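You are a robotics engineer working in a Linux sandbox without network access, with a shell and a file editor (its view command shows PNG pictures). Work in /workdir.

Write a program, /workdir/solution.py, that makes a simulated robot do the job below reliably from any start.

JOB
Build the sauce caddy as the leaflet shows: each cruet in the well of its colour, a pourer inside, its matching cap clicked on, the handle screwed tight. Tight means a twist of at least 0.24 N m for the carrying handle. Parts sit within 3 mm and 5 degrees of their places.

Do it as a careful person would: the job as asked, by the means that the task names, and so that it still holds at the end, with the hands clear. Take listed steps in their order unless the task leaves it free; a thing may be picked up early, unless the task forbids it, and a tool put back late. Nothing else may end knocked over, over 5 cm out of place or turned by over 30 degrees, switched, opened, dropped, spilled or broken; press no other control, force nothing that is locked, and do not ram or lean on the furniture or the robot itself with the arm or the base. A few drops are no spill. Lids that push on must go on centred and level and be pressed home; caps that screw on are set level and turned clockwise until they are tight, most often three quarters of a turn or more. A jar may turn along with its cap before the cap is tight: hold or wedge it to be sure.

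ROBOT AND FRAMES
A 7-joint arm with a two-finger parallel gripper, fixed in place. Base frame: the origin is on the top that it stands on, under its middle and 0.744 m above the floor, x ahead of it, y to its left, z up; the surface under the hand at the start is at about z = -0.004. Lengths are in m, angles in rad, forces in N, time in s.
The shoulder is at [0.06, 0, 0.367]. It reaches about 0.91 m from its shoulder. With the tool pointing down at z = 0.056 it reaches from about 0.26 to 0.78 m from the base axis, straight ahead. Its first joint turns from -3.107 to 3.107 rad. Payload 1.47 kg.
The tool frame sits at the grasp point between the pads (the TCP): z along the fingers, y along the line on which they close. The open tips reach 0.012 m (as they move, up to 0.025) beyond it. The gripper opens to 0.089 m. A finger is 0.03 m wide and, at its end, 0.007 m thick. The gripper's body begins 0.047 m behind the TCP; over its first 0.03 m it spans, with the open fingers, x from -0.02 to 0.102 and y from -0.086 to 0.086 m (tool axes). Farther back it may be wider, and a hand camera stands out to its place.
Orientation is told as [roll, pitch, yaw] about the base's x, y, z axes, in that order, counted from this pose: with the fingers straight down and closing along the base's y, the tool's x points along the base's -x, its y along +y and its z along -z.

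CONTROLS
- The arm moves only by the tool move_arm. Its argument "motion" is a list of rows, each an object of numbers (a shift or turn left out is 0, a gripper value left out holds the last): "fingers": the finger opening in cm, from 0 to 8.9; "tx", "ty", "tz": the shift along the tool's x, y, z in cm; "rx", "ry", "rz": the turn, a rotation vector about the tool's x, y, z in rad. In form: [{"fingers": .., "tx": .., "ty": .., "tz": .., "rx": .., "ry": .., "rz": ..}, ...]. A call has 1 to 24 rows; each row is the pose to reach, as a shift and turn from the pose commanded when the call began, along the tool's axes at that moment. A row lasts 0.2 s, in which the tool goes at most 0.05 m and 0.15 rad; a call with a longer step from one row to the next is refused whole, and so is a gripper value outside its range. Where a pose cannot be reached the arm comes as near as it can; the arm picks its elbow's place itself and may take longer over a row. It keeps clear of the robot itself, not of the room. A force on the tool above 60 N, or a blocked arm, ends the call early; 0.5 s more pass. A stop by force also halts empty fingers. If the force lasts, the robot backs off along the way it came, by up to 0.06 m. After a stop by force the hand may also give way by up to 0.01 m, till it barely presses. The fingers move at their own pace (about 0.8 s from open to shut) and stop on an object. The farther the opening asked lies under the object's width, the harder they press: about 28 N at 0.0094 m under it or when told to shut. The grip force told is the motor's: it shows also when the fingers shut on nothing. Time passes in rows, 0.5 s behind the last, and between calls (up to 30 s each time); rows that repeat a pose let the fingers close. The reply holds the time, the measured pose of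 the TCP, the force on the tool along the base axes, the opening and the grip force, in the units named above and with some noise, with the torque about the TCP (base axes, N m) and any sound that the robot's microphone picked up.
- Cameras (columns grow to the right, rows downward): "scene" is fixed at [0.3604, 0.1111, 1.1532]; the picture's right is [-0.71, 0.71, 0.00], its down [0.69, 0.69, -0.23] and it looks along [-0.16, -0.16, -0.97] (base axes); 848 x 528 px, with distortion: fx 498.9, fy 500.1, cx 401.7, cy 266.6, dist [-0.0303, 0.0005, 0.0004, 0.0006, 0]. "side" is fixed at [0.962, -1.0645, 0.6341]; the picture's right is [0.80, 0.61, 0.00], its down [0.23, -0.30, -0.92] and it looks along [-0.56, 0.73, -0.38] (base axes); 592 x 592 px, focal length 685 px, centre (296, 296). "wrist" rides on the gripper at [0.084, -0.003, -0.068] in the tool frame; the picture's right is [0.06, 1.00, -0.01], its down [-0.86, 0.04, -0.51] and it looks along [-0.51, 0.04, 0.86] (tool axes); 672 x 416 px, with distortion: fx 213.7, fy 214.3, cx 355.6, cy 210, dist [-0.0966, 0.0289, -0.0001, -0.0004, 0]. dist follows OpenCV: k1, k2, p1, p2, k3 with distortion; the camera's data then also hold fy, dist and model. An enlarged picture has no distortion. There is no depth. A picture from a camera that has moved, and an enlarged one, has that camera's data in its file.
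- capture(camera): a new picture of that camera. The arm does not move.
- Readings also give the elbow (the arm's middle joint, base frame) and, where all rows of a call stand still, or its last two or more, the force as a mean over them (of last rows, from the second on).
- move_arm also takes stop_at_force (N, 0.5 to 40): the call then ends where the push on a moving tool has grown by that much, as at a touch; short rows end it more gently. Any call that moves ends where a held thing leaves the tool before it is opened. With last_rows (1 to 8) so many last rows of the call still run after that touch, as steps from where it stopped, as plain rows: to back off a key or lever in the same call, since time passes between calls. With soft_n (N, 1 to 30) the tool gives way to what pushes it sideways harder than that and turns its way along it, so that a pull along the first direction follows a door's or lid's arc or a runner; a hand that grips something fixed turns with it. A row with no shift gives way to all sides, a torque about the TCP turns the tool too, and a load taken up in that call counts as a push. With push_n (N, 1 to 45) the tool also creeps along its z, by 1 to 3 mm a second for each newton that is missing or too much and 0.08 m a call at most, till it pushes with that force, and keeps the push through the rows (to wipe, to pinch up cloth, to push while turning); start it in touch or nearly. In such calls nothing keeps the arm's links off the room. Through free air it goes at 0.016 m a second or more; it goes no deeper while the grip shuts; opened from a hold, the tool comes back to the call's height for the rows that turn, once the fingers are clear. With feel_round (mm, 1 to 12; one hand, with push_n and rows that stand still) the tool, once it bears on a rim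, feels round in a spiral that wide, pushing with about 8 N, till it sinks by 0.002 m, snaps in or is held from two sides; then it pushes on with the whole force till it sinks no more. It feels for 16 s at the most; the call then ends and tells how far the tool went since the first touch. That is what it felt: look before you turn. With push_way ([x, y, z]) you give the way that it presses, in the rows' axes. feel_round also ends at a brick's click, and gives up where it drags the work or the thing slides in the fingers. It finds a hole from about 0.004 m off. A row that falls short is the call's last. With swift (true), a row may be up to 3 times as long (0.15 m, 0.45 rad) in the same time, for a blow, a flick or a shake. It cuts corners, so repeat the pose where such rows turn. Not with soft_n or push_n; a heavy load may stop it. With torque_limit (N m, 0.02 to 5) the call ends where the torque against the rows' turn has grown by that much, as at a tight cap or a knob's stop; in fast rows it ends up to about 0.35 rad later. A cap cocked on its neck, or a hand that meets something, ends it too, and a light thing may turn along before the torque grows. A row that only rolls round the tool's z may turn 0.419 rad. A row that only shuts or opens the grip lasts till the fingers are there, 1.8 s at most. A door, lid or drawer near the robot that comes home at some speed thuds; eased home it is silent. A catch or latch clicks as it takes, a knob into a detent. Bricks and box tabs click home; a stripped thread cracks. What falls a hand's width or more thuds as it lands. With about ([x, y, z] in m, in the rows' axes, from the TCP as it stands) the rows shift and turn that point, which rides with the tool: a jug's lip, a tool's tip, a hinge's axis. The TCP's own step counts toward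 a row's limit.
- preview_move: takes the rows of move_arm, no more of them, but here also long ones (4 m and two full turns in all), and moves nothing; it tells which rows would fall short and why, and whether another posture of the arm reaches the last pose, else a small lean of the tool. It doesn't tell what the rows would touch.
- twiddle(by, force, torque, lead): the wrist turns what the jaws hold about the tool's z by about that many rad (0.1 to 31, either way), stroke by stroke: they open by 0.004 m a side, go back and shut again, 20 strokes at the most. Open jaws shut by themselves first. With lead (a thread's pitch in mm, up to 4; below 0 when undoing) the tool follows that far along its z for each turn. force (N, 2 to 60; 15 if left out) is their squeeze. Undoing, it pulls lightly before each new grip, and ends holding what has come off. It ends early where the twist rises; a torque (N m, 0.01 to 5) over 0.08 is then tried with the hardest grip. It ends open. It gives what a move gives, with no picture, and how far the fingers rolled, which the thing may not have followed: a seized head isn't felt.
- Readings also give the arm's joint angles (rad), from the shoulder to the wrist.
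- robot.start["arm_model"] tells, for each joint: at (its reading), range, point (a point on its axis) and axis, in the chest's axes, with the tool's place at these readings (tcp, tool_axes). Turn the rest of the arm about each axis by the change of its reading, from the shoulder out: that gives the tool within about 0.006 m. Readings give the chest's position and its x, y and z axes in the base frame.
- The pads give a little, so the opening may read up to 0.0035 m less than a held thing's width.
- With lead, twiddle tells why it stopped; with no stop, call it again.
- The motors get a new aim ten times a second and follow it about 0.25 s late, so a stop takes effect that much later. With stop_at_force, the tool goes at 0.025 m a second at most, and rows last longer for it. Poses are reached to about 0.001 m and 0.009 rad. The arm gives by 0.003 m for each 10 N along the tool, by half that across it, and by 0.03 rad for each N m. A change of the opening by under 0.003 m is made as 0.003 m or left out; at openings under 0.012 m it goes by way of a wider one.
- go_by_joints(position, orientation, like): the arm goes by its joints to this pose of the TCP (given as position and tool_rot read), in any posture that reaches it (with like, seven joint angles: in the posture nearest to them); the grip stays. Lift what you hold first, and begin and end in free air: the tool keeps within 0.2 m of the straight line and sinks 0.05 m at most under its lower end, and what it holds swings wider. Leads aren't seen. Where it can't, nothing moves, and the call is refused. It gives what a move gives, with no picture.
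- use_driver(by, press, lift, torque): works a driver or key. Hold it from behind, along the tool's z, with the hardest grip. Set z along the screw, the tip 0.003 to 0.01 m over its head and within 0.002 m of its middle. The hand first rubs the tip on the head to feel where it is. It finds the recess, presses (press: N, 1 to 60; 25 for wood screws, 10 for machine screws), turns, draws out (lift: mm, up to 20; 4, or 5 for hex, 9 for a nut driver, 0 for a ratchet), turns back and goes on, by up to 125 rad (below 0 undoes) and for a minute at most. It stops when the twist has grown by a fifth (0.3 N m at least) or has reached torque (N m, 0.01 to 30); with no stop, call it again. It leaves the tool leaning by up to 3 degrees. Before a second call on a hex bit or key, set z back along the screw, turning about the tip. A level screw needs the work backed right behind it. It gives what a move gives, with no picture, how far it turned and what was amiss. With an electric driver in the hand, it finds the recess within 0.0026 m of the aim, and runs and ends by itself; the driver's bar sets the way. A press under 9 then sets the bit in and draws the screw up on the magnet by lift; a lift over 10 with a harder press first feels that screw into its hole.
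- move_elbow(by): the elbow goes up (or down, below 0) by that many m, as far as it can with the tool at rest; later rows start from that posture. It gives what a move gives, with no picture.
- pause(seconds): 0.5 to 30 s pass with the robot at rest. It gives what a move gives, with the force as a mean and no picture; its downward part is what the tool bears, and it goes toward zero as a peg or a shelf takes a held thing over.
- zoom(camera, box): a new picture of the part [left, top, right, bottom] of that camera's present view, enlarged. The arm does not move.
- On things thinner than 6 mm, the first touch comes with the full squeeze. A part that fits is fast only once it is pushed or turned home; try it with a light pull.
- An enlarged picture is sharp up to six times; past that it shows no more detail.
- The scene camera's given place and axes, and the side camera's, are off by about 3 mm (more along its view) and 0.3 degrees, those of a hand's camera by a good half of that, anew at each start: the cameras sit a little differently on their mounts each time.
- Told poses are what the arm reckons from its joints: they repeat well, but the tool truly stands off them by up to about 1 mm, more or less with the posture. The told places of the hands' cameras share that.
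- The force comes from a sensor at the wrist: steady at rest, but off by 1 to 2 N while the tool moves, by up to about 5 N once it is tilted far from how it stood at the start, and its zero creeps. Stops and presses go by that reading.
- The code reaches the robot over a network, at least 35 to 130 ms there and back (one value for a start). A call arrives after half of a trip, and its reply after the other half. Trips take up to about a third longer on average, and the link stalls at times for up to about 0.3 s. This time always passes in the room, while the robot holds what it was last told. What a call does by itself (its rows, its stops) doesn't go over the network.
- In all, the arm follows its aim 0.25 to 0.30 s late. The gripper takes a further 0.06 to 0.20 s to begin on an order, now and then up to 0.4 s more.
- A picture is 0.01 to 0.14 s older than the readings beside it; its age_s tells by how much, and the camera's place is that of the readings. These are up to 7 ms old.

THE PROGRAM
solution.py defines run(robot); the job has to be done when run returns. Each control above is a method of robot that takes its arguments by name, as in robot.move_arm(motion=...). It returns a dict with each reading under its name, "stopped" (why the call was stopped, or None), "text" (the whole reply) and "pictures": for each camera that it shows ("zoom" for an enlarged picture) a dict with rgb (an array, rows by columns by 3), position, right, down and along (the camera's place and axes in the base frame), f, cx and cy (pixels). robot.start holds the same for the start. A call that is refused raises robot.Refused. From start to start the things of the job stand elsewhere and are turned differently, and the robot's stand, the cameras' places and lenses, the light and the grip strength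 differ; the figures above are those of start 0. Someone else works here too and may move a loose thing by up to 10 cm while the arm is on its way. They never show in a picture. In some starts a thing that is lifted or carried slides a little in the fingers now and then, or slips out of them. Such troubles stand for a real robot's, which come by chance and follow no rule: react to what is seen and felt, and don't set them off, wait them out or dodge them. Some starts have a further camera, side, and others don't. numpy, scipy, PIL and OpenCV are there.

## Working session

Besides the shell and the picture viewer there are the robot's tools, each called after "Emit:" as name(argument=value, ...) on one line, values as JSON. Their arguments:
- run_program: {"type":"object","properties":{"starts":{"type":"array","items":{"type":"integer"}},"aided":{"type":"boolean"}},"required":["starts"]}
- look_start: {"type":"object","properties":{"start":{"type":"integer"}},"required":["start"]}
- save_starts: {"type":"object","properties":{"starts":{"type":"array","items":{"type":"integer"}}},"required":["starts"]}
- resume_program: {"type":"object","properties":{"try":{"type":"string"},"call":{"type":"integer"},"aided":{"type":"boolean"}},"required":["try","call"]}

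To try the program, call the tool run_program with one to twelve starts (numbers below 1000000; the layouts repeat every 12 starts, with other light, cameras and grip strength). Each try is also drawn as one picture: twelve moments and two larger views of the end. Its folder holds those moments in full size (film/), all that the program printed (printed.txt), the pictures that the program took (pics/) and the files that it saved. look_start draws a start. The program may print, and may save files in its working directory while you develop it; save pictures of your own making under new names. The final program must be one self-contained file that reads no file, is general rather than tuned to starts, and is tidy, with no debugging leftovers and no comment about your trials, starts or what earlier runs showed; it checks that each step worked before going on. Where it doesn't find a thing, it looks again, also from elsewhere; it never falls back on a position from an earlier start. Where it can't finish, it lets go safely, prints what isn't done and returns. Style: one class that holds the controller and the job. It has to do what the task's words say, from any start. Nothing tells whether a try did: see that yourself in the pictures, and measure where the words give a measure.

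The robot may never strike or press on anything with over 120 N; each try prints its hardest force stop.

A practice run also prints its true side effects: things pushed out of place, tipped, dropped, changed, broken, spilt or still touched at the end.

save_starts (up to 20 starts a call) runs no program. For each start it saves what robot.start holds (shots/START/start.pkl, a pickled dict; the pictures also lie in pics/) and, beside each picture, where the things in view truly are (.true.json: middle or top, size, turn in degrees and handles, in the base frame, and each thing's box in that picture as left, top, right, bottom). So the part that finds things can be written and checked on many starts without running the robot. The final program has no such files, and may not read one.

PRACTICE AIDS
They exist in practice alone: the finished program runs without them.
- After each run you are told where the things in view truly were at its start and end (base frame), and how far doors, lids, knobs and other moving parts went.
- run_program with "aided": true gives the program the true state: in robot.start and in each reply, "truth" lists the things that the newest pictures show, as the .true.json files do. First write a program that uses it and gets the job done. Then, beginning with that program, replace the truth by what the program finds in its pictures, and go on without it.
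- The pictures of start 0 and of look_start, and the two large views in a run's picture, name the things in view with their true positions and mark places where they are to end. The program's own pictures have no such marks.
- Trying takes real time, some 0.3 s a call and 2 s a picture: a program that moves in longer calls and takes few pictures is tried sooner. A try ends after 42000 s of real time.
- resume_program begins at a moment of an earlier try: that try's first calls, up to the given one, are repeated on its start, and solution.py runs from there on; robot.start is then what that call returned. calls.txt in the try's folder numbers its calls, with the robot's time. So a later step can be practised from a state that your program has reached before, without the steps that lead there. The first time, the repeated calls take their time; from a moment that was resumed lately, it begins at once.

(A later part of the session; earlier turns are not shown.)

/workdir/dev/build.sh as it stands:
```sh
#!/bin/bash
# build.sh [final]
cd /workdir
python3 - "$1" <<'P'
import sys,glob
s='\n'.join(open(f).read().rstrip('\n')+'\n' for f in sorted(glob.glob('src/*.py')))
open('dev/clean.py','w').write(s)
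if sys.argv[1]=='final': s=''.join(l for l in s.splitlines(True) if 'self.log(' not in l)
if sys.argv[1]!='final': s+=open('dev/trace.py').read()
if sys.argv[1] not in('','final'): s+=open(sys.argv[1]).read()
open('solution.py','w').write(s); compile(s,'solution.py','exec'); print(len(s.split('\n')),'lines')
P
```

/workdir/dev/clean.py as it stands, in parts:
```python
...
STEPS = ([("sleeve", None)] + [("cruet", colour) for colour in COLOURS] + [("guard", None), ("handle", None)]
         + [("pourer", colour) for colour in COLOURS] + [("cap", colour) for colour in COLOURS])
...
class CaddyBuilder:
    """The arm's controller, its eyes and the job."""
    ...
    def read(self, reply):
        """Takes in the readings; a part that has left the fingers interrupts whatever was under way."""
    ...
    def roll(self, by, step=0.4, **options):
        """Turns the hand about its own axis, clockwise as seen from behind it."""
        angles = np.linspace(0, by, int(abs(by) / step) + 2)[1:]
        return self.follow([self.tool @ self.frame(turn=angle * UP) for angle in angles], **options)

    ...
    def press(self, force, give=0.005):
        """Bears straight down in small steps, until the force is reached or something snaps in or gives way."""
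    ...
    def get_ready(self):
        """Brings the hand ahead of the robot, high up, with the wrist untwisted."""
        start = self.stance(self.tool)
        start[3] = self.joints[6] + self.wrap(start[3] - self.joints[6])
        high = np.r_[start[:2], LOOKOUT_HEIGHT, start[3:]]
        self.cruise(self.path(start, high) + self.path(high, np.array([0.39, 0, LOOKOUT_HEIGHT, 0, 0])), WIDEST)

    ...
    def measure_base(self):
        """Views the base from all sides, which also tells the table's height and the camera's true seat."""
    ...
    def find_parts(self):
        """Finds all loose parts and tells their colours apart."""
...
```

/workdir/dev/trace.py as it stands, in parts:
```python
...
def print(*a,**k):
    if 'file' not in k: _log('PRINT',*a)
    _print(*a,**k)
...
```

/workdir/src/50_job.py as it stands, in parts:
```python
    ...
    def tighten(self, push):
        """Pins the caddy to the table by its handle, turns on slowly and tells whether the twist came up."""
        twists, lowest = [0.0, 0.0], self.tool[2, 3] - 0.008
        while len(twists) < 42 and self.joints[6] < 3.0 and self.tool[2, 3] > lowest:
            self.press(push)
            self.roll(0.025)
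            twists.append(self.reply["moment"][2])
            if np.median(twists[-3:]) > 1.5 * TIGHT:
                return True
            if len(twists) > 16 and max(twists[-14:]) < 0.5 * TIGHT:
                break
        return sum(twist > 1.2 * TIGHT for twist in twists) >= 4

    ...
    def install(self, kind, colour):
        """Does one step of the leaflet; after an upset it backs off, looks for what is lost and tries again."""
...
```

View /tmp/ends.png

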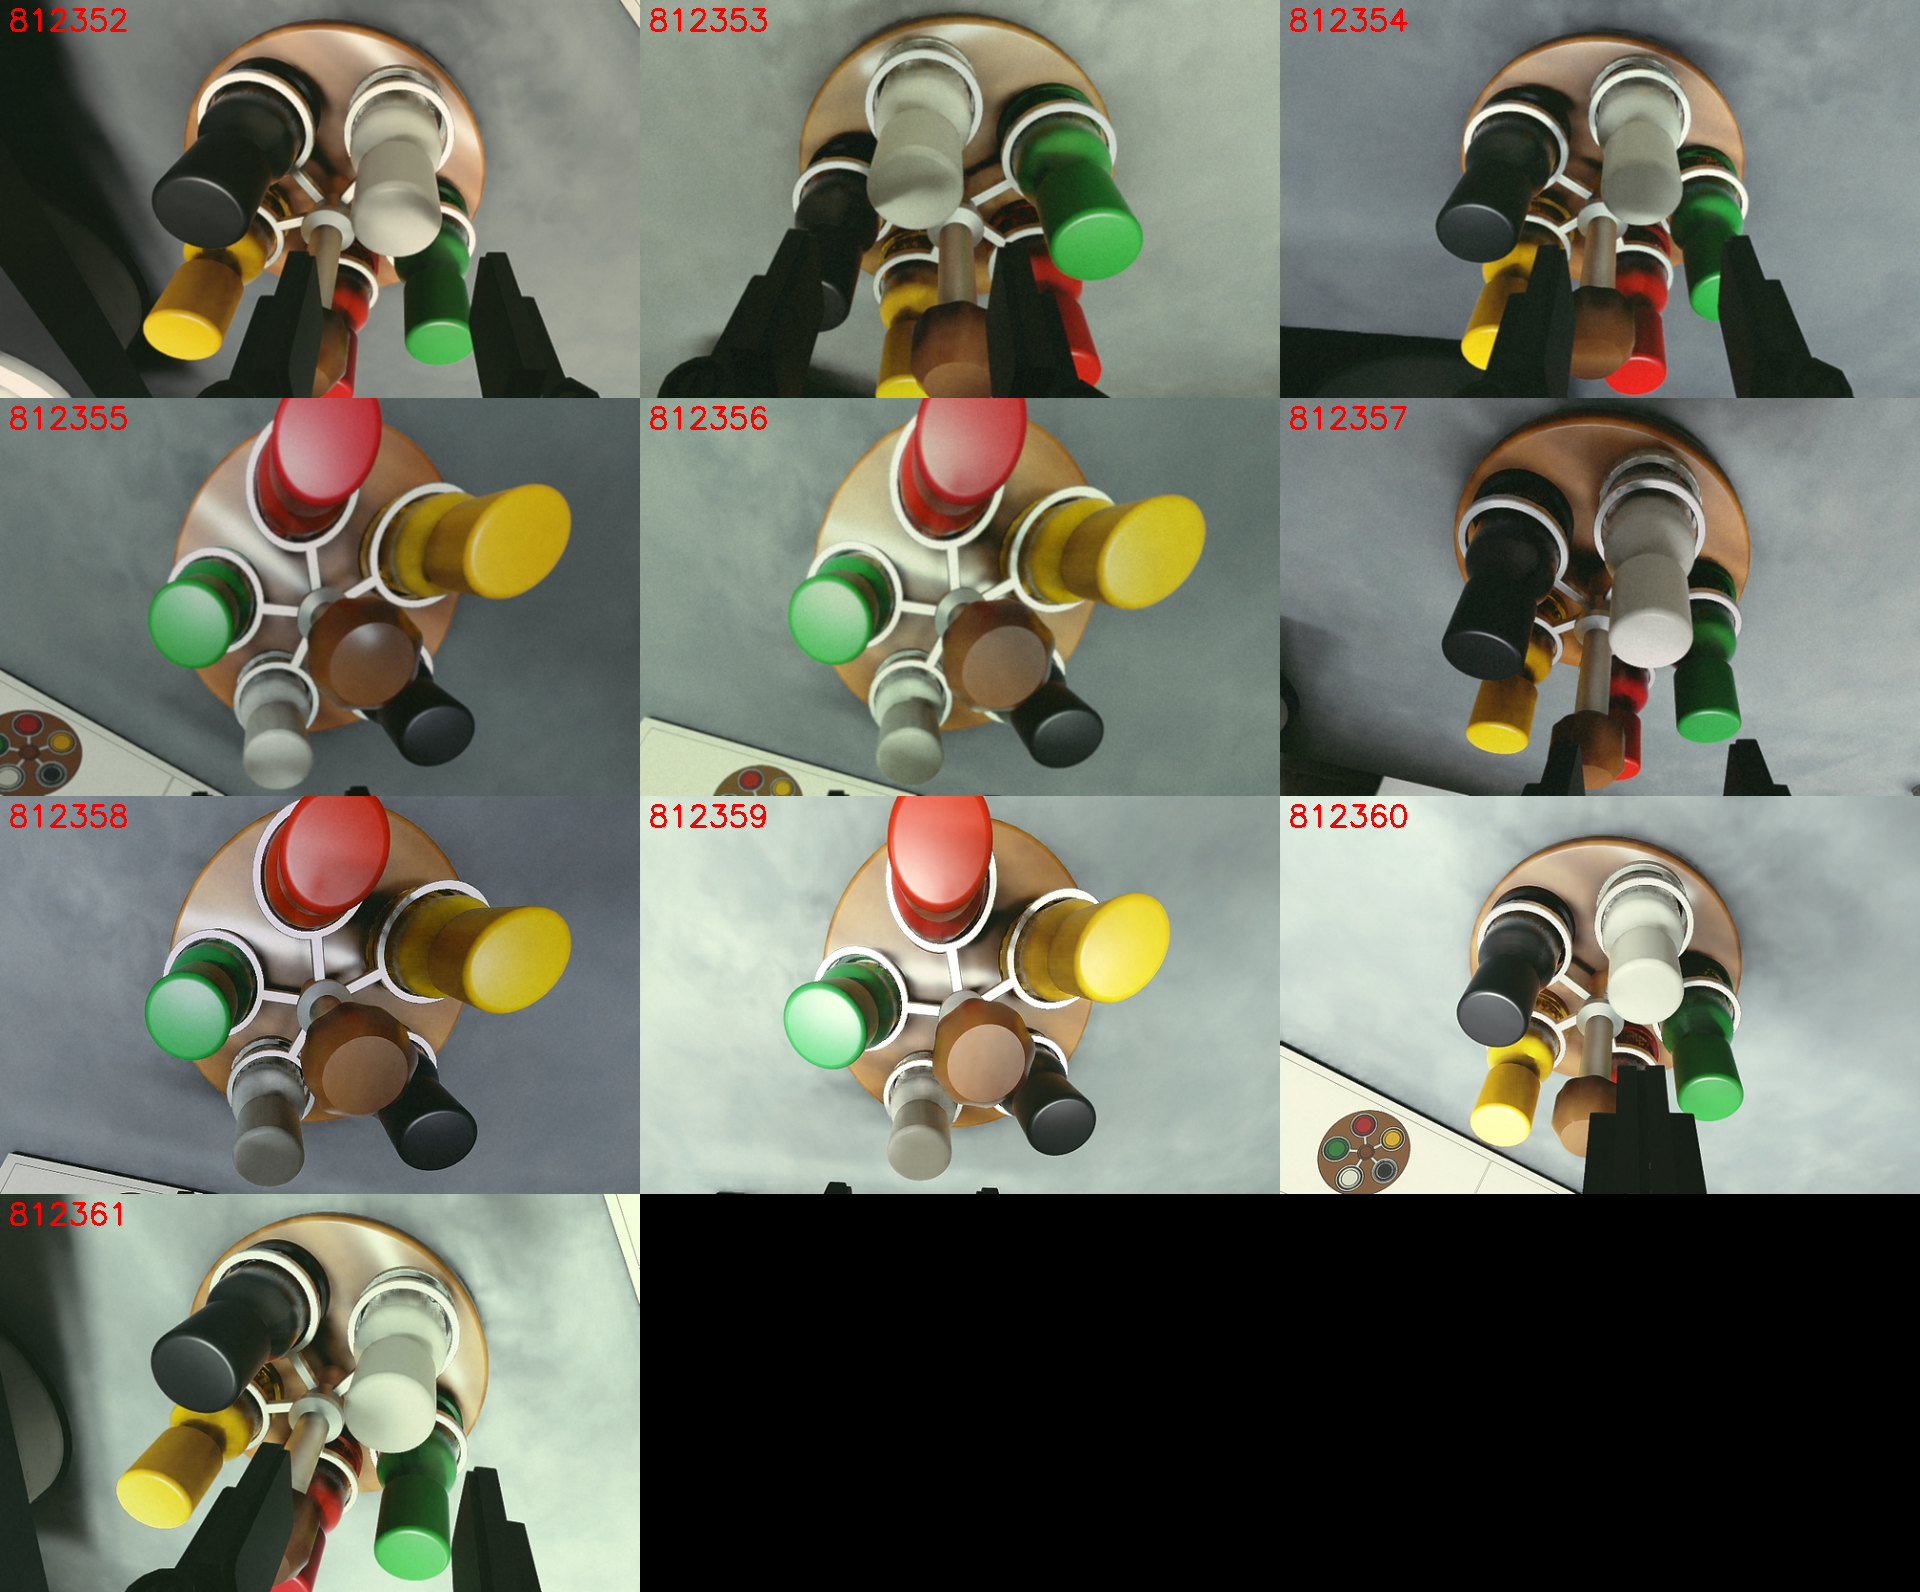

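```bash
cd /workdir && python3 - <<'P'
L=[l.split() for l in open('runs/049_start812360/calls.txt')]
m={'move_arm':'m','go_by_joints':'J','zoom':'Z','preview_move':'p'}
s=''.join(m.get(l[3],'?') for l in L)
for i in range(0,len(s),100): print(i+1,L[i][1],s[i:i+100])
P
grep -c "did not get where" runs/0[34]*/printed.txt | grep -v ":0" | sed 's/runs\///; s/\/printed.txt//' | tr '\n' ' '
```

```text
1 2.5 mJmmmZZmJmmJZmJZmZmZmZmZmZmmJZZmmJZZmmZZmJmZZmJmZZmmZZpmmZmZmmmmZpmmmmmJZZmmmmmmmZZpmmmZmZmmmmZpmmmZ
101 187.2 ZmmmmmZZpmJZmZmmmmZpmmmZZmmmmmZZpmmJZmZmmmmZpmmmJmZZmmmmmZZpmmmZmZmmmmZpmmmZZmmmmmZZpmmmZmZmmmmZpmmm
201 322.9 mZZmmmmmZZpmZmZmmmmZpmmmJmZZmmmmmZZpmmmmmZmZmmmmZpmmJmmmmJmZZmmmmmmZZmZmmmmmmmmJZmmmmmmmmJZmmmmmmmmJ
301 497.9 JZmmmmmmmmJZmmmmmmmmJZmmmmmmmmJJZmmmmmmmmmmmmmmmmmmmmmmmmmmmmmmmmmmmmmmmmmmmmmmmmmJmJZmmmmmmmmmmmmmm
401 641.1 mmmmmmmmmmmmmmmmmmmmmmmmmmmmmmmZmmmmmmmmmmmmmmmmmmmmmmmmmmmmmmmmmmmmmmmJZmmmmmmmmmmmmmmmmmmmmmmmmmmm
501 732.4 mmmmmmmmmmmmmJZmmmmmmmmmmmmmmmmmmmmmmmmmmmmmmmmmmmmmmmmmmmJZmmmmmmmmmmmmmmmmmmmmmmmmmmmmmmmmmmmmmmmm
601 826.4 mmmmJZmmmmmmmmmmmmmmmmmmmmmmmmmmmmmmmmmmmmmmmmmmmZmmmmmmmmmmmmmmmmmmmZZpmJmmZmZmmmJmJZmZmJZmJZpmmZpm
701 949.1 mmmZpmmmZpmmmZpmmZmZmmmmZpmmZZmmmmmZZpmmmZmZmmmmZpmmmmZZmmmmmZZpmJmmJZmZmmmmZpmmmmJmZZmmmmmZZpmmmmJm
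801 1074.1 JmZmZmmmmZpmmmJmJmZZmmmmmZZpmJmmZmZmmmmZpmmZZmmmmmZZpmZmZmmmmZpmmmZZmmmmmmmmmmmmmmmmmmmmmmmmmmZZpmmZ
901 1188.0 mZmmmmZpmmmmZZmmmmmmmmmmmmmmmmmmmmmmmmmmmmZZpmZmZmmmmZpmmmZZmmmmmmmmmmmmmmmmmmmmmmmmmmmmmZZpmmZmZmmm
1001 1296.0 mZpmZZmmmmmmmmmmmmmmmmmmmmmmmmmmmmmmmZZpmmZmZmmmmZpmmmZZmmmmmmmmmmmmmmmmmmmmmmmmmmmmmZZm
032_start88210:3 041_start604804:2 041_start604809:1 048_start812343:4 048_start812346:3 048_start812349:2 049_start812360:7 049_start812361:1 
```

View /workdir/runs/049_start812360/film.png

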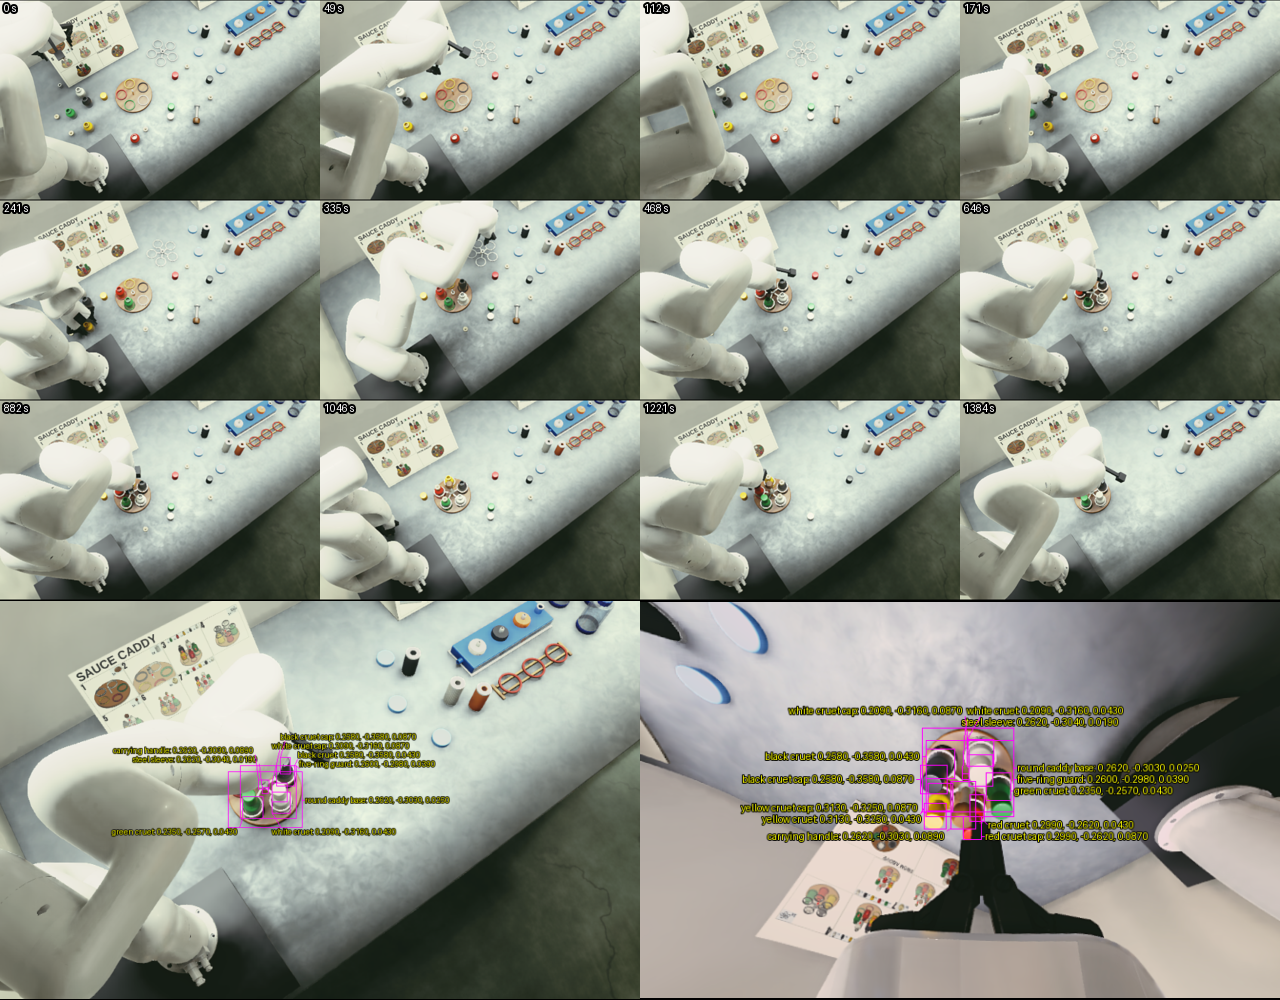

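```bash
cd /workdir && cat > dev/t_to_handle.py <<'P'

del STEPS[0:0]
def _run(robot):
    b=CaddyBuilder(robot); b.get_ready(); b.measure_base(); b.find_parts()
    for s in STEPS[:8]: b.install(*s)
    print('handle done')
P
dev/build.sh dev/t_to_handle.py
```

```text
1809 lines
```

Emit:
run_program(starts=[812360,812361])

```text
start 812360: the program ran to its end; ended at 731 s after 481 calls; force stops 0; side effects: none; picture: runs/050_start812360/film.png
truly, at the start (base frame, m): round caddy base middle [0.261, -0.309, 0.025], turned 111.0 degrees; steel sleeve middle [0.502, -0.052, 0.002], turned 81.0 degrees; five-ring guard middle [0.376, -0.554, -0.002], turned -99.0 degrees; white cruet middle [0.404, -0.115, 0.026], turned -167.0 degrees; pourer middle [0.045, -0.588, 0.004], turned 43.0 degrees; black cruet middle [0.347, -0.117, 0.026], turned 119.0 degrees; pourer middle [0.234, -0.599, 0.004], turned -43.0 degrees; yellow cruet middle [0.242, -0.064, 0.026], turned -107.0 degrees; pourer middle [0.27, 0.015, 0.004], turned 81.0 degrees; red cruet middle [0.082, -0.2, 0.026], turned 26.0 degrees; pourer middle [0.376, 0.033, 0.004], turned 33.0 degrees; green cruet middle [0.342, -0.03, 0.026], turned -49.0 degrees; pourer middle [0.096, -0.262, 0.004], turned -128.0 degrees; carrying handle middle [0.017, -0.485, 0.005], turned -42.0 degrees; white cruet cap middle [0.076, -0.383, 0.006], turned -147.0 degrees; black cruet cap middle [0.116, -0.641, 0.006], turned -7.0 degrees
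truly, at the end (base frame, m): round caddy base middle [0.263, -0.31, 0.025], turned 108.0 degrees; steel sleeve middle [0.263, -0.309, 0.019], turned -144.0 degrees; five-ring guard middle [0.26, -0.306, 0.039], turned 36.0 degrees; white cruet middle [0.21, -0.327, 0.043], turned -88.0 degrees; pourer middle [0.045, -0.588, 0.004], turned 43.0 degrees; black cruet middle [0.262, -0.364, 0.043], turned 148.0 degrees; pourer middle [0.234, -0.599, 0.004], turned -43.0 degrees; yellow cruet middle [0.315, -0.327, 0.043], turned -164.0 degrees; red cruet middle [0.295, -0.265, 0.043], turned 136.0 degrees; green cruet middle [0.23, -0.267, 0.043], turned -87.0 degrees; pourer middle [0.096, -0.262, 0.004], turned -128.0 degrees; carrying handle middle [0.263, -0.31, 0.089], turned 14.0 degrees; white cruet cap middle [0.076, -0.383, 0.006], turned -147.0 degrees; black cruet cap middle [0.116, -0.641, 0.006], turned -7.0 degrees; yellow cruet cap middle [0.333, -0.193, 0.006], turned -16.0 degrees; red cruet cap middle [0.226, -0.521, 0.006], turned -40.0 degrees
Trying again: the cruet slipped out of the fingers.
Trying again: the hand did not get where it was sent.
Trying again: the hand did not get where it was sent.
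handle done

start 812361: the program ran to its end; ended at 716 s after 445 calls; force stops 0; side effects: none; picture: runs/050_start812361/film.png
truly, at the start (base frame, m): round caddy base middle [0.31, 0.123, 0.038], turned -32.0 degrees; steel sleeve middle [0.158, 0.064, 0.012], turned 101.0 degrees; five-ring guard middle [0.534, -0.042, 0.007], turned -32.0 degrees; white cruet middle [0.27, 0.349, 0.039], turned -29.0 degrees; pourer middle [0.497, -0.255, 0.014], turned 154.0 degrees; black cruet middle [0.178, 0.16, 0.039], turned 105.0 degrees; pourer middle [-0.044, 0.376, 0.014], turned -70.0 degrees; yellow cruet middle [0.17, 0.38, 0.039], turned -46.0 degrees; pourer middle [0.4, -0.171, 0.014], turned -14.0 degrees; red cruet middle [0.214, -0.171, 0.039], turned 69.0 degrees; pourer middle [0.161, 0.433, 0.014], turned 152.0 degrees; green cruet middle [0.157, 0.266, 0.039], turned -118.0 degrees; pourer middle [0.437, 0.204, 0.014], turned -41.0 degrees; carrying handle middle [0.23, -0.055, 0.016], turned -31.0 degrees; white cruet cap middle [0.493, -0.172, 0.016], turned -72.0 degrees; black cruet cap middle [0.211, 0.232, 0.016], turned -75.0 degrees
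truly, at the end (base frame, m): round caddy base middle [0.31, 0.121, 0.038], turned -34.0 degrees; steel sleeve middle [0.31, 0.121, 0.031], turned 110.0 degrees; five-ring guard middle [0.314, 0.126, 0.054], turned -34.0 degrees; white cruet middle [0.345, 0.172, 0.058], turned 121.0 degrees; pourer middle [0.497, -0.255, 0.014], turned 154.0 degrees; black cruet middle [0.272, 0.17, 0.058], turned -158.0 degrees; pourer middle [-0.044, 0.376, 0.014], turned -70.0 degrees; yellow cruet middle [0.252, 0.1, 0.058], turned 53.0 degrees; pourer middle [0.4, -0.171, 0.014], turned -14.0 degrees; red cruet middle [0.313, 0.059, 0.058], turned -122.0 degrees; pourer middle [0.161, 0.433, 0.014], turned 152.0 degrees; green cruet middle [0.37, 0.104, 0.058], turned -50.0 degrees; pourer middle [0.437, 0.204, 0.014], turned -41.0 degrees; carrying handle middle [0.31, 0.121, 0.11], turned -167.0 degrees; white cruet cap middle [0.493, -0.172, 0.016], turned -72.0 degrees; black cruet cap middle [0.211, 0.232, 0.016], turned -75.0 degrees
Trying again: the cruet slipped out of the fingers.
handle done
```

```bash
cd /workdir && cp dev/final_049.py solution.py; f=runs/050_start812360/log.txt; n=$(grep -n "> tighten" $f | head -1 | cut -d: -f1); sed -n "$((n-6)),\$p" $f | sed -E 's/ q [^;]*;/ ;/; s/^ *//' | cut -c1-230 | head -75
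```

```text
609.6 #365   confirm view94 base 0.60 shown 1.00 d [-0.1, 0.1, -0.2] yaw 0.000
609.6 #366   . m1 {'stop_at_force': 8} P[0.26, -0.308, 0.168, -2.015, 0.002] g50.8 F [0.1, -0.1, -0.6] Mz -0.01 ;  
611.1 #367   . m2 {'stop_at_force': 8} P[0.26, -0.307, 0.132, -2.022, -0.005] g50.8 F [0.2, -0.4, -0.9] Mz 0.00 ;  
613.1 #368   . m1  P[0.261, -0.307, 0.132, -2.02, -0.005] g30.8 F [2.5, -1.3, -0.9] Mz 0.01 ;  
614.5 #369   . m24 {'push_n': 3, 'torque_limit': 0.1} P[0.262, -0.309, 0.132, -0.453, 0.0] g30.8 F [0.7, -1.5, 4.5] Mz 0.02 ;  
619.9 #370   . m24 {'push_n': 3, 'torque_limit': 0.1} P[0.26, -0.309, 0.132, 0.816, 0.011] g30.8 F [1.3, -0.5, -0.5] Mz -0.09 ; STOP stopped in row 21: the torque grew by the amount asked; the commanded pose is now the measured on
624.6 #370   > tighten 9
624.6 #371    . m1  P[0.26, -0.309, 0.132, 0.815, 0.011] g30.8 F [-0.6, 1.4, 4.8] Mz -0.12 ;  
625.4 #372    . m1  P[0.26, -0.309, 0.132, 0.815, 0.011] g30.8 F [-2.1, 3.5, 10.4] Mz -0.06 ;  
626.2 #373    . m1  P[0.26, -0.309, 0.132, 0.827, 0.011] g30.8 F [-2.3, 3.3, 10.4] Mz 0.16 ;  
627.0 #374    . m1  P[0.26, -0.309, 0.132, 0.855, 0.01] g30.8 F [-2.7, 3.1, 10.3] Mz 0.18 ;  
627.8 #375    . m1  P[0.26, -0.309, 0.132, 0.877, 0.011] g30.8 F [-2.8, 3.0, 10.1] Mz 0.20 ;  
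628.6 #376    . m1  P[0.26, -0.309, 0.132, 0.902, 0.011] g30.8 F [-2.9, 2.9, 10.1] Mz 0.23 ;  
629.5 #377    . m1  P[0.26, -0.31, 0.131, 0.922, 0.009] g30.8 F [-2.9, 2.8, 10.1] Mz 0.23 ;  
630.2 #378    . m1  P[0.26, -0.309, 0.131, 0.951, 0.016] g31.2 F [-2.9, 2.7, 9.9] Mz 0.28 ;  
631.0 #379    . m1  P[0.26, -0.31, 0.131, 0.979, 0.014] g31.2 F [-2.9, 2.8, 10.0] Mz 0.31 ;  
631.9 #380    . m1  P[0.26, -0.31, 0.131, 0.996, 0.014] g31.2 F [-4.0, 1.4, 9.9] Mz 0.30 ;  
632.7 #381    . m1  P[0.26, -0.31, 0.131, 1.023, 0.016] g31.2 F [-4.0, 1.5, 9.9] Mz 0.31 ;  
633.5 #382    . m1  P[0.26, -0.31, 0.131, 1.051, 0.016] g31.2 F [-3.1, 0.5, 7.2] Mz 0.36 ;  
634.3 #383    . m1  P[0.26, -0.31, 0.131, 1.054, 0.016] g31.2 F [-3.1, 4.5, 13.1] Mz 0.25 ;  
635.1 #384    . m1  P[0.26, -0.31, 0.131, 1.071, 0.014] g31.2 F [-1.8, 2.7, 11.5] Mz 0.37 ;  
635.9 #385    . m1  P[0.26, -0.31, 0.131, 1.097, 0.014] g31.6 F [-1.6, 2.3, 11.1] Mz 0.32 ;  
636.7 #386    . m1  P[0.26, -0.31, 0.13, 1.125, 0.012] g31.6 F [-3.1, 3.7, 11.9] Mz 0.26 ;  
637.5 #387    . m1  P[0.26, -0.31, 0.13, 1.15, 0.014] g31.6 F [-3.7, 1.3, 9.6] Mz 0.30 ;  
638.3 #388    . m1  P[0.26, -0.31, 0.13, 1.176, 0.014] g31.6 F [-3.7, 1.3, 9.8] Mz 0.29 ;  
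639.1 #389    . m1  P[0.26, -0.31, 0.129, 1.196, 0.016] g31.6 F [-4.0, 1.2, 9.8] Mz 0.26 ;  
639.9 #390    . m1  P[0.26, -0.31, 0.129, 1.223, 0.016] g32.1 F [-3.9, 1.0, 9.5] Mz 0.24 ;  
640.7 #391    . m1  P[0.26, -0.31, 0.129, 1.247, 0.017] g32.1 F [-3.2, 0.3, 7.3] Mz 0.26 ;  
641.5 #392    . m1  P[0.26, -0.31, 0.129, 1.249, 0.015] g32.1 F [-1.8, 2.9, 12.4] Mz 0.19 ;  
642.3 #393    . m1  P[0.26, -0.31, 0.129, 1.272, 0.016] g32.1 F [-1.5, 2.2, 11.4] Mz 0.20 ;  
643.1 #394    . m1  P[0.26, -0.31, 0.128, 1.302, 0.016] g32.1 F [-1.0, 1.4, 9.5] Mz 0.21 ;  
643.9 #395    . m1  P[0.26, -0.31, 0.128, 1.323, 0.016] g31.6 F [-0.7, 1.4, 9.0] Mz 0.18 ;  
644.7 #396    . m1  P[0.259, -0.31, 0.128, 1.354, 0.014] g31.6 F [-0.3, 1.0, 8.8] Mz 0.16 ;  
645.5 #397    . m1  P[0.259, -0.31, 0.128, 1.359, 0.014] g31.6 F [-2.7, 1.8, 14.4] Mz 0.06 ;  
646.3 #398    . m1  P[0.259, -0.31, 0.127, 1.384, 0.014] g31.6 F [-2.6, 1.8, 13.5] Mz 0.06 ;  
647.1 #399    . m1  P[0.259, -0.31, 0.127, 1.405, 0.014] g31.6 F [-2.2, 1.0, 11.2] Mz 0.08 ;  
647.9 #400    . m1  P[0.259, -0.31, 0.126, 1.431, 0.014] g31.6 F [-2.2, 0.9, 11.0] Mz 0.06 ;  
648.7 #401    . m1  P[0.259, -0.31, 0.126, 1.459, 0.014] g31.2 F [-2.1, 0.7, 10.9] Mz 0.00 ;  
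649.5 #402    . m1  P[0.259, -0.31, 0.126, 1.483, 0.014] g31.2 F [-1.9, 0.1, 9.1] Mz 0.05 ;  
650.4 #403    . m1  P[0.259, -0.31, 0.126, 1.506, 0.014] g30.8 F [-0.9, 1.2, 9.0] Mz 0.10 ;  
651.2 #404    . m1  P[0.259, -0.31, 0.125, 1.527, 0.014] g30.8 F [-2.2, -0.2, 8.8] Mz 0.16 ;  
652.0 #405    . m1  P[0.259, -0.31, 0.125, 1.529, 0.014] g30.8 F [-1.8, 2.5, 12.4] Mz 0.08 ;  
652.8 #406    . m1  P[0.259, -0.309, 0.125, 1.547, 0.012] g30.8 F [-2.0, 2.4, 12.3] Mz 0.20 ;  
653.6 #407    . m1  P[0.259, -0.309, 0.125, 1.571, 0.012] g30.8 F [-1.7, 2.0, 11.3] Mz 0.25 ;  
654.4 #408    . m1  P[0.259, -0.31, 0.124, 1.596, 0.012] g31.2 F [-1.8, 2.1, 11.5] Mz 0.33 ;  
655.2 #409    . m1  P[0.259, -0.31, 0.124, 1.618, 0.01] g31.2 F [-1.6, 2.2, 11.3] Mz 0.39 ;  
656.0 #410    . m1  P[0.259, -0.31, 0.124, 1.643, 0.01] g31.2 F [-0.7, 1.3, 8.9] Mz 0.34 ;  
656.8 #411    . m1  P[0.259, -0.309, 0.124, 1.648, 0.009] g31.2 F [-2.0, 3.6, 14.8] Mz 0.21 ;  
657.6 #412    . m1  P[0.259, -0.309, 0.123, 1.675, 0.012] g31.6 F [-1.0, 2.5, 11.6] Mz 0.26 ;  
658.5 #412   < tighten True
658.5 #413   . m1  P[0.26, -0.309, 0.127, 1.684, 0.019] g31.2 F [0.6, -1.4, -8.7] Mz -0.01 ;  
659.3 #414   . m1  P[0.26, -0.31, 0.123, 1.682, 0.016] g50.8 F [0.0, -0.4, -1.1] Mz -0.01 ;  
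661.4 #415   . m3  P[0.26, -0.309, 0.182, 1.684, 0.016] g50.8 F [0.0, -0.4, -0.9] Mz -0.01 ;  
662.6 #416   . m3  P[0.26, -0.309, 0.182, 1.684, 0.016] g50.8 F [0.0, -0.4, -0.8] Mz -0.01 ;  
663.8 #416  PRINT Trying again: the hand did not get where it was sent.
663.8 #416  > back_off
663.8 #417   . m3  P[0.26, -0.31, 0.23, 1.682, 0.012] g50.8 F [0.0, -0.3, -0.9] Mz -0.01 ;  
665.0 #417  > screw_tight handle/None@[260.7, -308.0, 45.9]
665.0 #418   . m16  P[0.261, -0.309, 0.205, -0.212, -0.002] g50.8 F [0.4, -0.3, -1.0] Mz 0.00 ;  
668.8 #419   . go_by_joints  P[0.261, -0.309, 0.206, -0.208, -0.002] g50.8 F [0.2, -0.4, -1.0] Mz -0.01 ;  
670.0 #420   . m15  P[0.26, -0.308, 0.182, -2.006, -0.002] g50.8 F [0.1, -0.5, -0.9] Mz 0.00 ;  
673.6 #421   . go_by_joints  P[0.261, -0.308, 0.182, -2.006, -0.002] g50.8 F [0.2, -0.4, -0.8] Mz 0.00 ;  
674.8 #422   confirm view95 base 0.58 shown 1.00 d [0.3, -0.5, 0.1] yaw -0.014
674.8 #423   . m1 {'stop_at_force': 8} P[0.261, -0.308, 0.167, -2.006, -0.002] g50.8 F [0.1, -0.4, -0.7] Mz 0.00 ;  
676.4 #424   . m2 {'stop_at_force': 8} P[0.261, -0.309, 0.133, -2.006, -0.002] g50.8 F [0.0, -0.3, -0.7] Mz 0.00 ;  
678.4 #425   . m1  P[0.262, -0.309, 0.133, -2.008, -0.002] g31.6 F [2.0, -1.5, -0.9] Mz -0.01 ;  
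679.6 #426   . m24 {'push_n': 3, 'torque_limit': 0.1} P[0.261, -0.309, 0.133, -2.006, -0.0] g31.2 F [1.0, -0.4, -0.4] Mz -0.05 ; STOP stopped in row 2: the torque grew by the amount asked; the commanded pose is now the measured on
680.4 #426   > tighten 9
680.4 #427    . m1  P[0.261, -0.309, 0.133, -2.007, 0.0] g31.2 F [-0.8, 1.4, 4.5] Mz 0.02 ;  
681.2 #428    . m1  P[0.261, -0.309, 0.133, -2.011, 0.0] g31.2 F [-2.3, 3.3, 9.7] Mz 0.08 ;  
682.0 #429    . m1  P[0.261, -0.309, 0.132, -1.994, -0.002] g31.6 F [-2.6, 2.8, 9.1] Mz 0.31 ;  
682.8 #430    . m1  P[0.261, -0.309, 0.132, -1.968, -0.002] g31.6 F [-1.5, 1.6, 6.1] Mz 0.27 ;  
683.6 #431    . m1  P[0.261, -0.309, 0.132, -1.967, -0.002] g31.6 F [-2.6, 3.9, 11.8] Mz 0.17 ;  
684.4 #432    . m1  P[0.261, -0.309, 0.131, -1.947, -0.002] g31.6 F [-1.3, 2.6, 10.7] Mz 0.32 ;  
685.2 #433    . m1  P[0.261, -0.309, 0.131, -1.916, -0.004] g31.6 F [-3.3, 1.4, 9.0] Mz 0.30 ;  
```

```bash
cd /workdir && python3 - <<'P'
p='src/50_job.py'; s=open(p).read()
a='''            self.press(push)
            self.roll(0.025)
'''
b='''            self.press(push)
            height = self.tool[2, 3]
            self.roll(0.025)
            self.sprung[2] += height - self.tool[2, 3]  # pads that slide down the head relieve the arm
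'''
assert s.count(a)==1
open(p,'w').write(s.replace(a,b))
P
dev/build.sh
```

```text
1805 lines
```

Emit:
run_program(starts=[812360,812343,812346,604804])

```text
start 812360: the program ran to its end; ended at 1032 s after 764 calls; force stops 0; side effects: none; picture: runs/051_start812360/film.png
truly, at the start (base frame, m): round caddy base middle [0.261, -0.309, 0.025], turned 111.0 degrees; steel sleeve middle [0.502, -0.052, 0.002], turned 81.0 degrees; five-ring guard middle [0.376, -0.554, -0.002], turned -99.0 degrees; white cruet middle [0.404, -0.115, 0.026], turned -167.0 degrees; pourer middle [0.045, -0.588, 0.004], turned 43.0 degrees; black cruet middle [0.347, -0.117, 0.026], turned 119.0 degrees; pourer middle [0.234, -0.599, 0.004], turned -43.0 degrees; yellow cruet middle [0.242, -0.064, 0.026], turned -107.0 degrees; pourer middle [0.27, 0.015, 0.004], turned 81.0 degrees; red cruet middle [0.082, -0.2, 0.026], turned 26.0 degrees; pourer middle [0.376, 0.033, 0.004], turned 33.0 degrees; green cruet middle [0.342, -0.03, 0.026], turned -49.0 degrees; pourer middle [0.096, -0.262, 0.004], turned -128.0 degrees; carrying handle middle [0.017, -0.485, 0.005], turned -42.0 degrees; white cruet cap middle [0.076, -0.383, 0.006], turned -147.0 degrees; black cruet cap middle [0.116, -0.641, 0.006], turned -7.0 degrees
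truly, at the end (base frame, m): round caddy base middle [0.261, -0.309, 0.025], turned 111.0 degrees; steel sleeve middle [0.261, -0.308, 0.019], turned -89.0 degrees; five-ring guard middle [0.258, -0.305, 0.039], turned 40.0 degrees; white cruet middle [0.21, -0.329, 0.043], turned 82.0 degrees; pourer middle [0.264, -0.363, 0.083], turned -44.0 degrees; black cruet middle [0.264, -0.363, 0.043], turned -35.0 degrees; pourer middle [0.292, -0.263, 0.083], turned 29.0 degrees; yellow cruet middle [0.315, -0.324, 0.043], turned -157.0 degrees; red cruet middle [0.292, -0.263, 0.043], turned 138.0 degrees; green cruet middle [0.227, -0.267, 0.043], turned -85.0 degrees; pourer middle [0.228, -0.267, 0.083], turned -68.0 degrees; carrying handle middle [0.261, -0.309, 0.089], turned 20.0 degrees; white cruet cap middle [0.21, -0.329, 0.087], turned -35.0 degrees; black cruet cap middle [0.264, -0.363, 0.087], turned -106.0 degrees; yellow cruet cap middle [0.315, -0.324, 0.087], turned 107.0 degrees; red cruet cap middle [0.292, -0.263, 0.087], turned 31.0 degrees
The caddy is built.

start 812343: the program ran to its end; ended at 921 s after 609 calls; force stops 0; side effects: none; picture: runs/051_start812343/film.png
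truly, at the start (base frame, m): round caddy base middle [0.279, -0.288, 0.039], turned -84.0 degrees; steel sleeve middle [0.37, -0.455, 0.013], turned 180.0 degrees; five-ring guard middle [0.325, -0.575, 0.008], turned -18.0 degrees; white cruet middle [0.277, 0.015, 0.04], turned -112.0 degrees; pourer middle [0.097, -0.485, 0.015], turned -22.0 degrees; black cruet middle [0.223, -0.105, 0.04], turned -93.0 degrees; pourer middle [0.149, -0.682, 0.015], turned 55.0 degrees; yellow cruet middle [0.397, -0.189, 0.04], turned -25.0 degrees; pourer middle [0.144, -0.377, 0.015], turned -78.0 degrees; red cruet middle [0.153, -0.166, 0.04], turned 153.0 degrees; pourer middle [0.299, -0.069, 0.015], turned -109.0 degrees; green cruet middle [0.443, -0.07, 0.04], turned 15.0 degrees; pourer middle [0.116, -0.255, 0.015], turned 156.0 degrees; carrying handle middle [0.405, -0.358, 0.016], turned -114.0 degrees; white cruet cap middle [0.297, 0.123, 0.017], turned 179.0 degrees; black cruet cap middle [0.141, -0.564, 0.017], turned 141.0 degrees
truly, at the end (base frame, m): round caddy base middle [0.279, -0.288, 0.039], turned -84.0 degrees; steel sleeve middle [0.279, -0.288, 0.032], turned -91.0 degrees; five-ring guard middle [0.28, -0.282, 0.055], turned -12.0 degrees; white cruet middle [0.341, -0.282, 0.059], turned -136.0 degrees; pourer middle [0.293, -0.227, 0.105], turned 159.0 degrees; black cruet middle [0.293, -0.227, 0.059], turned 0.0 degrees; pourer middle [0.174, -0.745, 0.015], turned 54.0 degrees; yellow cruet middle [0.226, -0.258, 0.059], turned 51.0 degrees; pourer middle [0.305, -0.345, 0.105], turned -38.0 degrees; red cruet middle [0.233, -0.33, 0.059], turned 66.0 degrees; pourer middle [0.226, -0.258, 0.105], turned 90.0 degrees; green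 cruet middle [0.305, -0.345, 0.059], turned -168.0 degrees; pourer middle [0.234, -0.331, 0.105], turned 123.0 degrees; carrying handle middle [0.279, -0.288, 0.111], turned 78.0 degrees; white cruet cap middle [0.297, 0.123, 0.017], turned 179.0 degrees; black cruet cap middle [0.141, -0.564, 0.017], turned 141.0 degrees
Trying again: the pourer is not where it was.
Stopped: there is no room to set the pourer down. Not done: white pourer, green cap, red cap, yellow cap, black cap, white cap

start 812346: the program ran to its end; ended at 1071 s after 753 calls; force stops 0; side effects: none; picture: runs/051_start812346/film.png
truly, at the start (base frame, m): round caddy base middle [0.305, -0.252, 0.03], turned -104.0 degrees; steel sleeve middle [0.39, -0.388, 0.006], turned -179.0 degrees; five-ring guard middle [0.391, -0.528, 0.001], turned 27.0 degrees; white cruet middle [0.32, -0.074, 0.032], turned -45.0 degrees; pourer middle [0.138, -0.23, 0.007], turned -56.0 degrees; black cruet middle [0.404, 0.182, 0.032], turned 98.0 degrees; pourer middle [0.459, -0.279, 0.007], turned -100.0 degrees; yellow cruet middle [0.321, -0.005, 0.032], turned 96.0 degrees; pourer middle [0.234, 0.126, 0.007], turned 84.0 degrees; red cruet middle [0.426, -0.192, 0.032], turned -161.0 degrees; pourer middle [0.086, -0.466, 0.007], turned 122.0 degrees; green cruet middle [0.391, 0.009, 0.032], turned -80.0 degrees; pourer middle [0.328, -0.389, 0.007], turned 110.0 degrees; carrying handle middle [0.039, -0.583, 0.009], turned 105.0 degrees; white cruet cap middle [0.454, -0.021, 0.009], turned 98.0 degrees; black cruet cap middle [0.433, -0.406, 0.009], turned -65.0 degrees
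truly, at the end (base frame, m): round caddy base middle [0.306, -0.252, 0.03], turned -104.0 degrees; steel sleeve middle [0.306, -0.252, 0.024], turned -37.0 degrees; five-ring guard middle [0.302, -0.247, 0.046], turned 40.0 degrees; white cruet middle [0.364, -0.267, 0.05], turned -114.0 degrees; pourer middle [0.268, -0.205, 0.094], turned 107.0 degrees; black cruet middle [0.337, -0.2, 0.05], turned 43.0 degrees; pourer middle [0.251, -0.274, 0.094], turned -119.0 degrees; yellow cruet middle [0.268, -0.205, 0.05], turned -51.0 degrees; pourer middle [0.364, -0.267, 0.094], turned 104.0 degrees; red cruet middle [0.251, -0.274, 0.05], turned -179.0 degrees; pourer middle [0.337, -0.2, 0.094], turned -157.0 degrees; green cruet middle [0.31, -0.31, 0.05], turned -169.0 degrees; pourer middle [0.31, -0.31, 0.094], turned 73.0 degrees; carrying handle middle [0.306, -0.252, 0.1], turned -33.0 degrees; white cruet cap middle [0.364, -0.267, 0.098], turned 144.0 degrees; black cruet cap middle [0.337, -0.2, 0.098], turned -30.0 degrees
The caddy is built.

start 604804: the program ran to its end; ended at 1001 s after 664 calls; force stops 0; side effects: none; picture: runs/051_start604804/film.png
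truly, at the start (base frame, m): round caddy base middle [0.303, -0.292, 0.03], turned -99.0 degrees; steel sleeve middle [0.089, -0.513, 0.005], turned -5.0 degrees; five-ring guard middle [0.397, -0.59, 0.0], turned 6.0 degrees; white cruet middle [0.251, -0.433, 0.031], turned 65.0 degrees; pourer middle [0.207, -0.558, 0.006], turned -147.0 degrees; black cruet middle [0.275, -0.018, 0.031], turned 98.0 degrees; pourer middle [0.155, -0.204, 0.006], turned 141.0 degrees; yellow cruet middle [0.339, 0.081, 0.031], turned -119.0 degrees; pourer middle [0.413, 0.067, 0.006], turned -86.0 degrees; red cruet middle [0.35, -0.13, 0.031], turned 174.0 degrees; pourer middle [0.371, -0.475, 0.006], turned -15.0 degrees; green cruet middle [0.184, -0.056, 0.031], turned -116.0 degrees; pourer middle [0.144, -0.452, 0.006], turned 26.0 degrees; carrying handle middle [-0.028, -0.569, 0.008], turned 156.0 degrees; white cruet cap middle [0.108, -0.366, 0.008], turned -113.0 degrees; black cruet cap middle [0.423, -0.064, 0.008], turned -51.0 degrees
truly, at the end (base frame, m): round caddy base middle [0.302, -0.292, 0.03], turned -98.0 degrees; steel sleeve middle [0.303, -0.292, 0.023], turned 39.0 degrees; five-ring guard middle [0.306, -0.287, 0.045], turned -27.0 degrees; white cruet middle [0.363, -0.301, 0.049], turned -105.0 degrees; pourer middle [0.33, -0.239, 0.093], turned -21.0 degrees; black cruet middle [0.33, -0.238, 0.049], turned 148.0 degrees; pourer middle [0.314, -0.352, 0.093], turned 171.0 degrees; yellow cruet middle [0.259, -0.251, 0.049], turned -131.0 degrees; pourer middle [0.363, -0.301, 0.093], turned -61.0 degrees; red cruet middle [0.249, -0.321, 0.049], turned 3.0 degrees; pourer middle [0.249, -0.32, 0.093], turned -97.0 degrees; green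 cruet middle [0.313, -0.352, 0.049], turned -145.0 degrees; pourer middle [0.259, -0.251, 0.093], turned -83.0 degrees; carrying handle middle [0.302, -0.292, 0.1], turned 50.0 degrees; white cruet cap middle [0.363, -0.301, 0.098], turned 176.0 degrees; black cruet cap middle [0.33, -0.238, 0.098], turned -91.0 degrees
Trying again: the cruet is not where it was.
The caddy is built.
```

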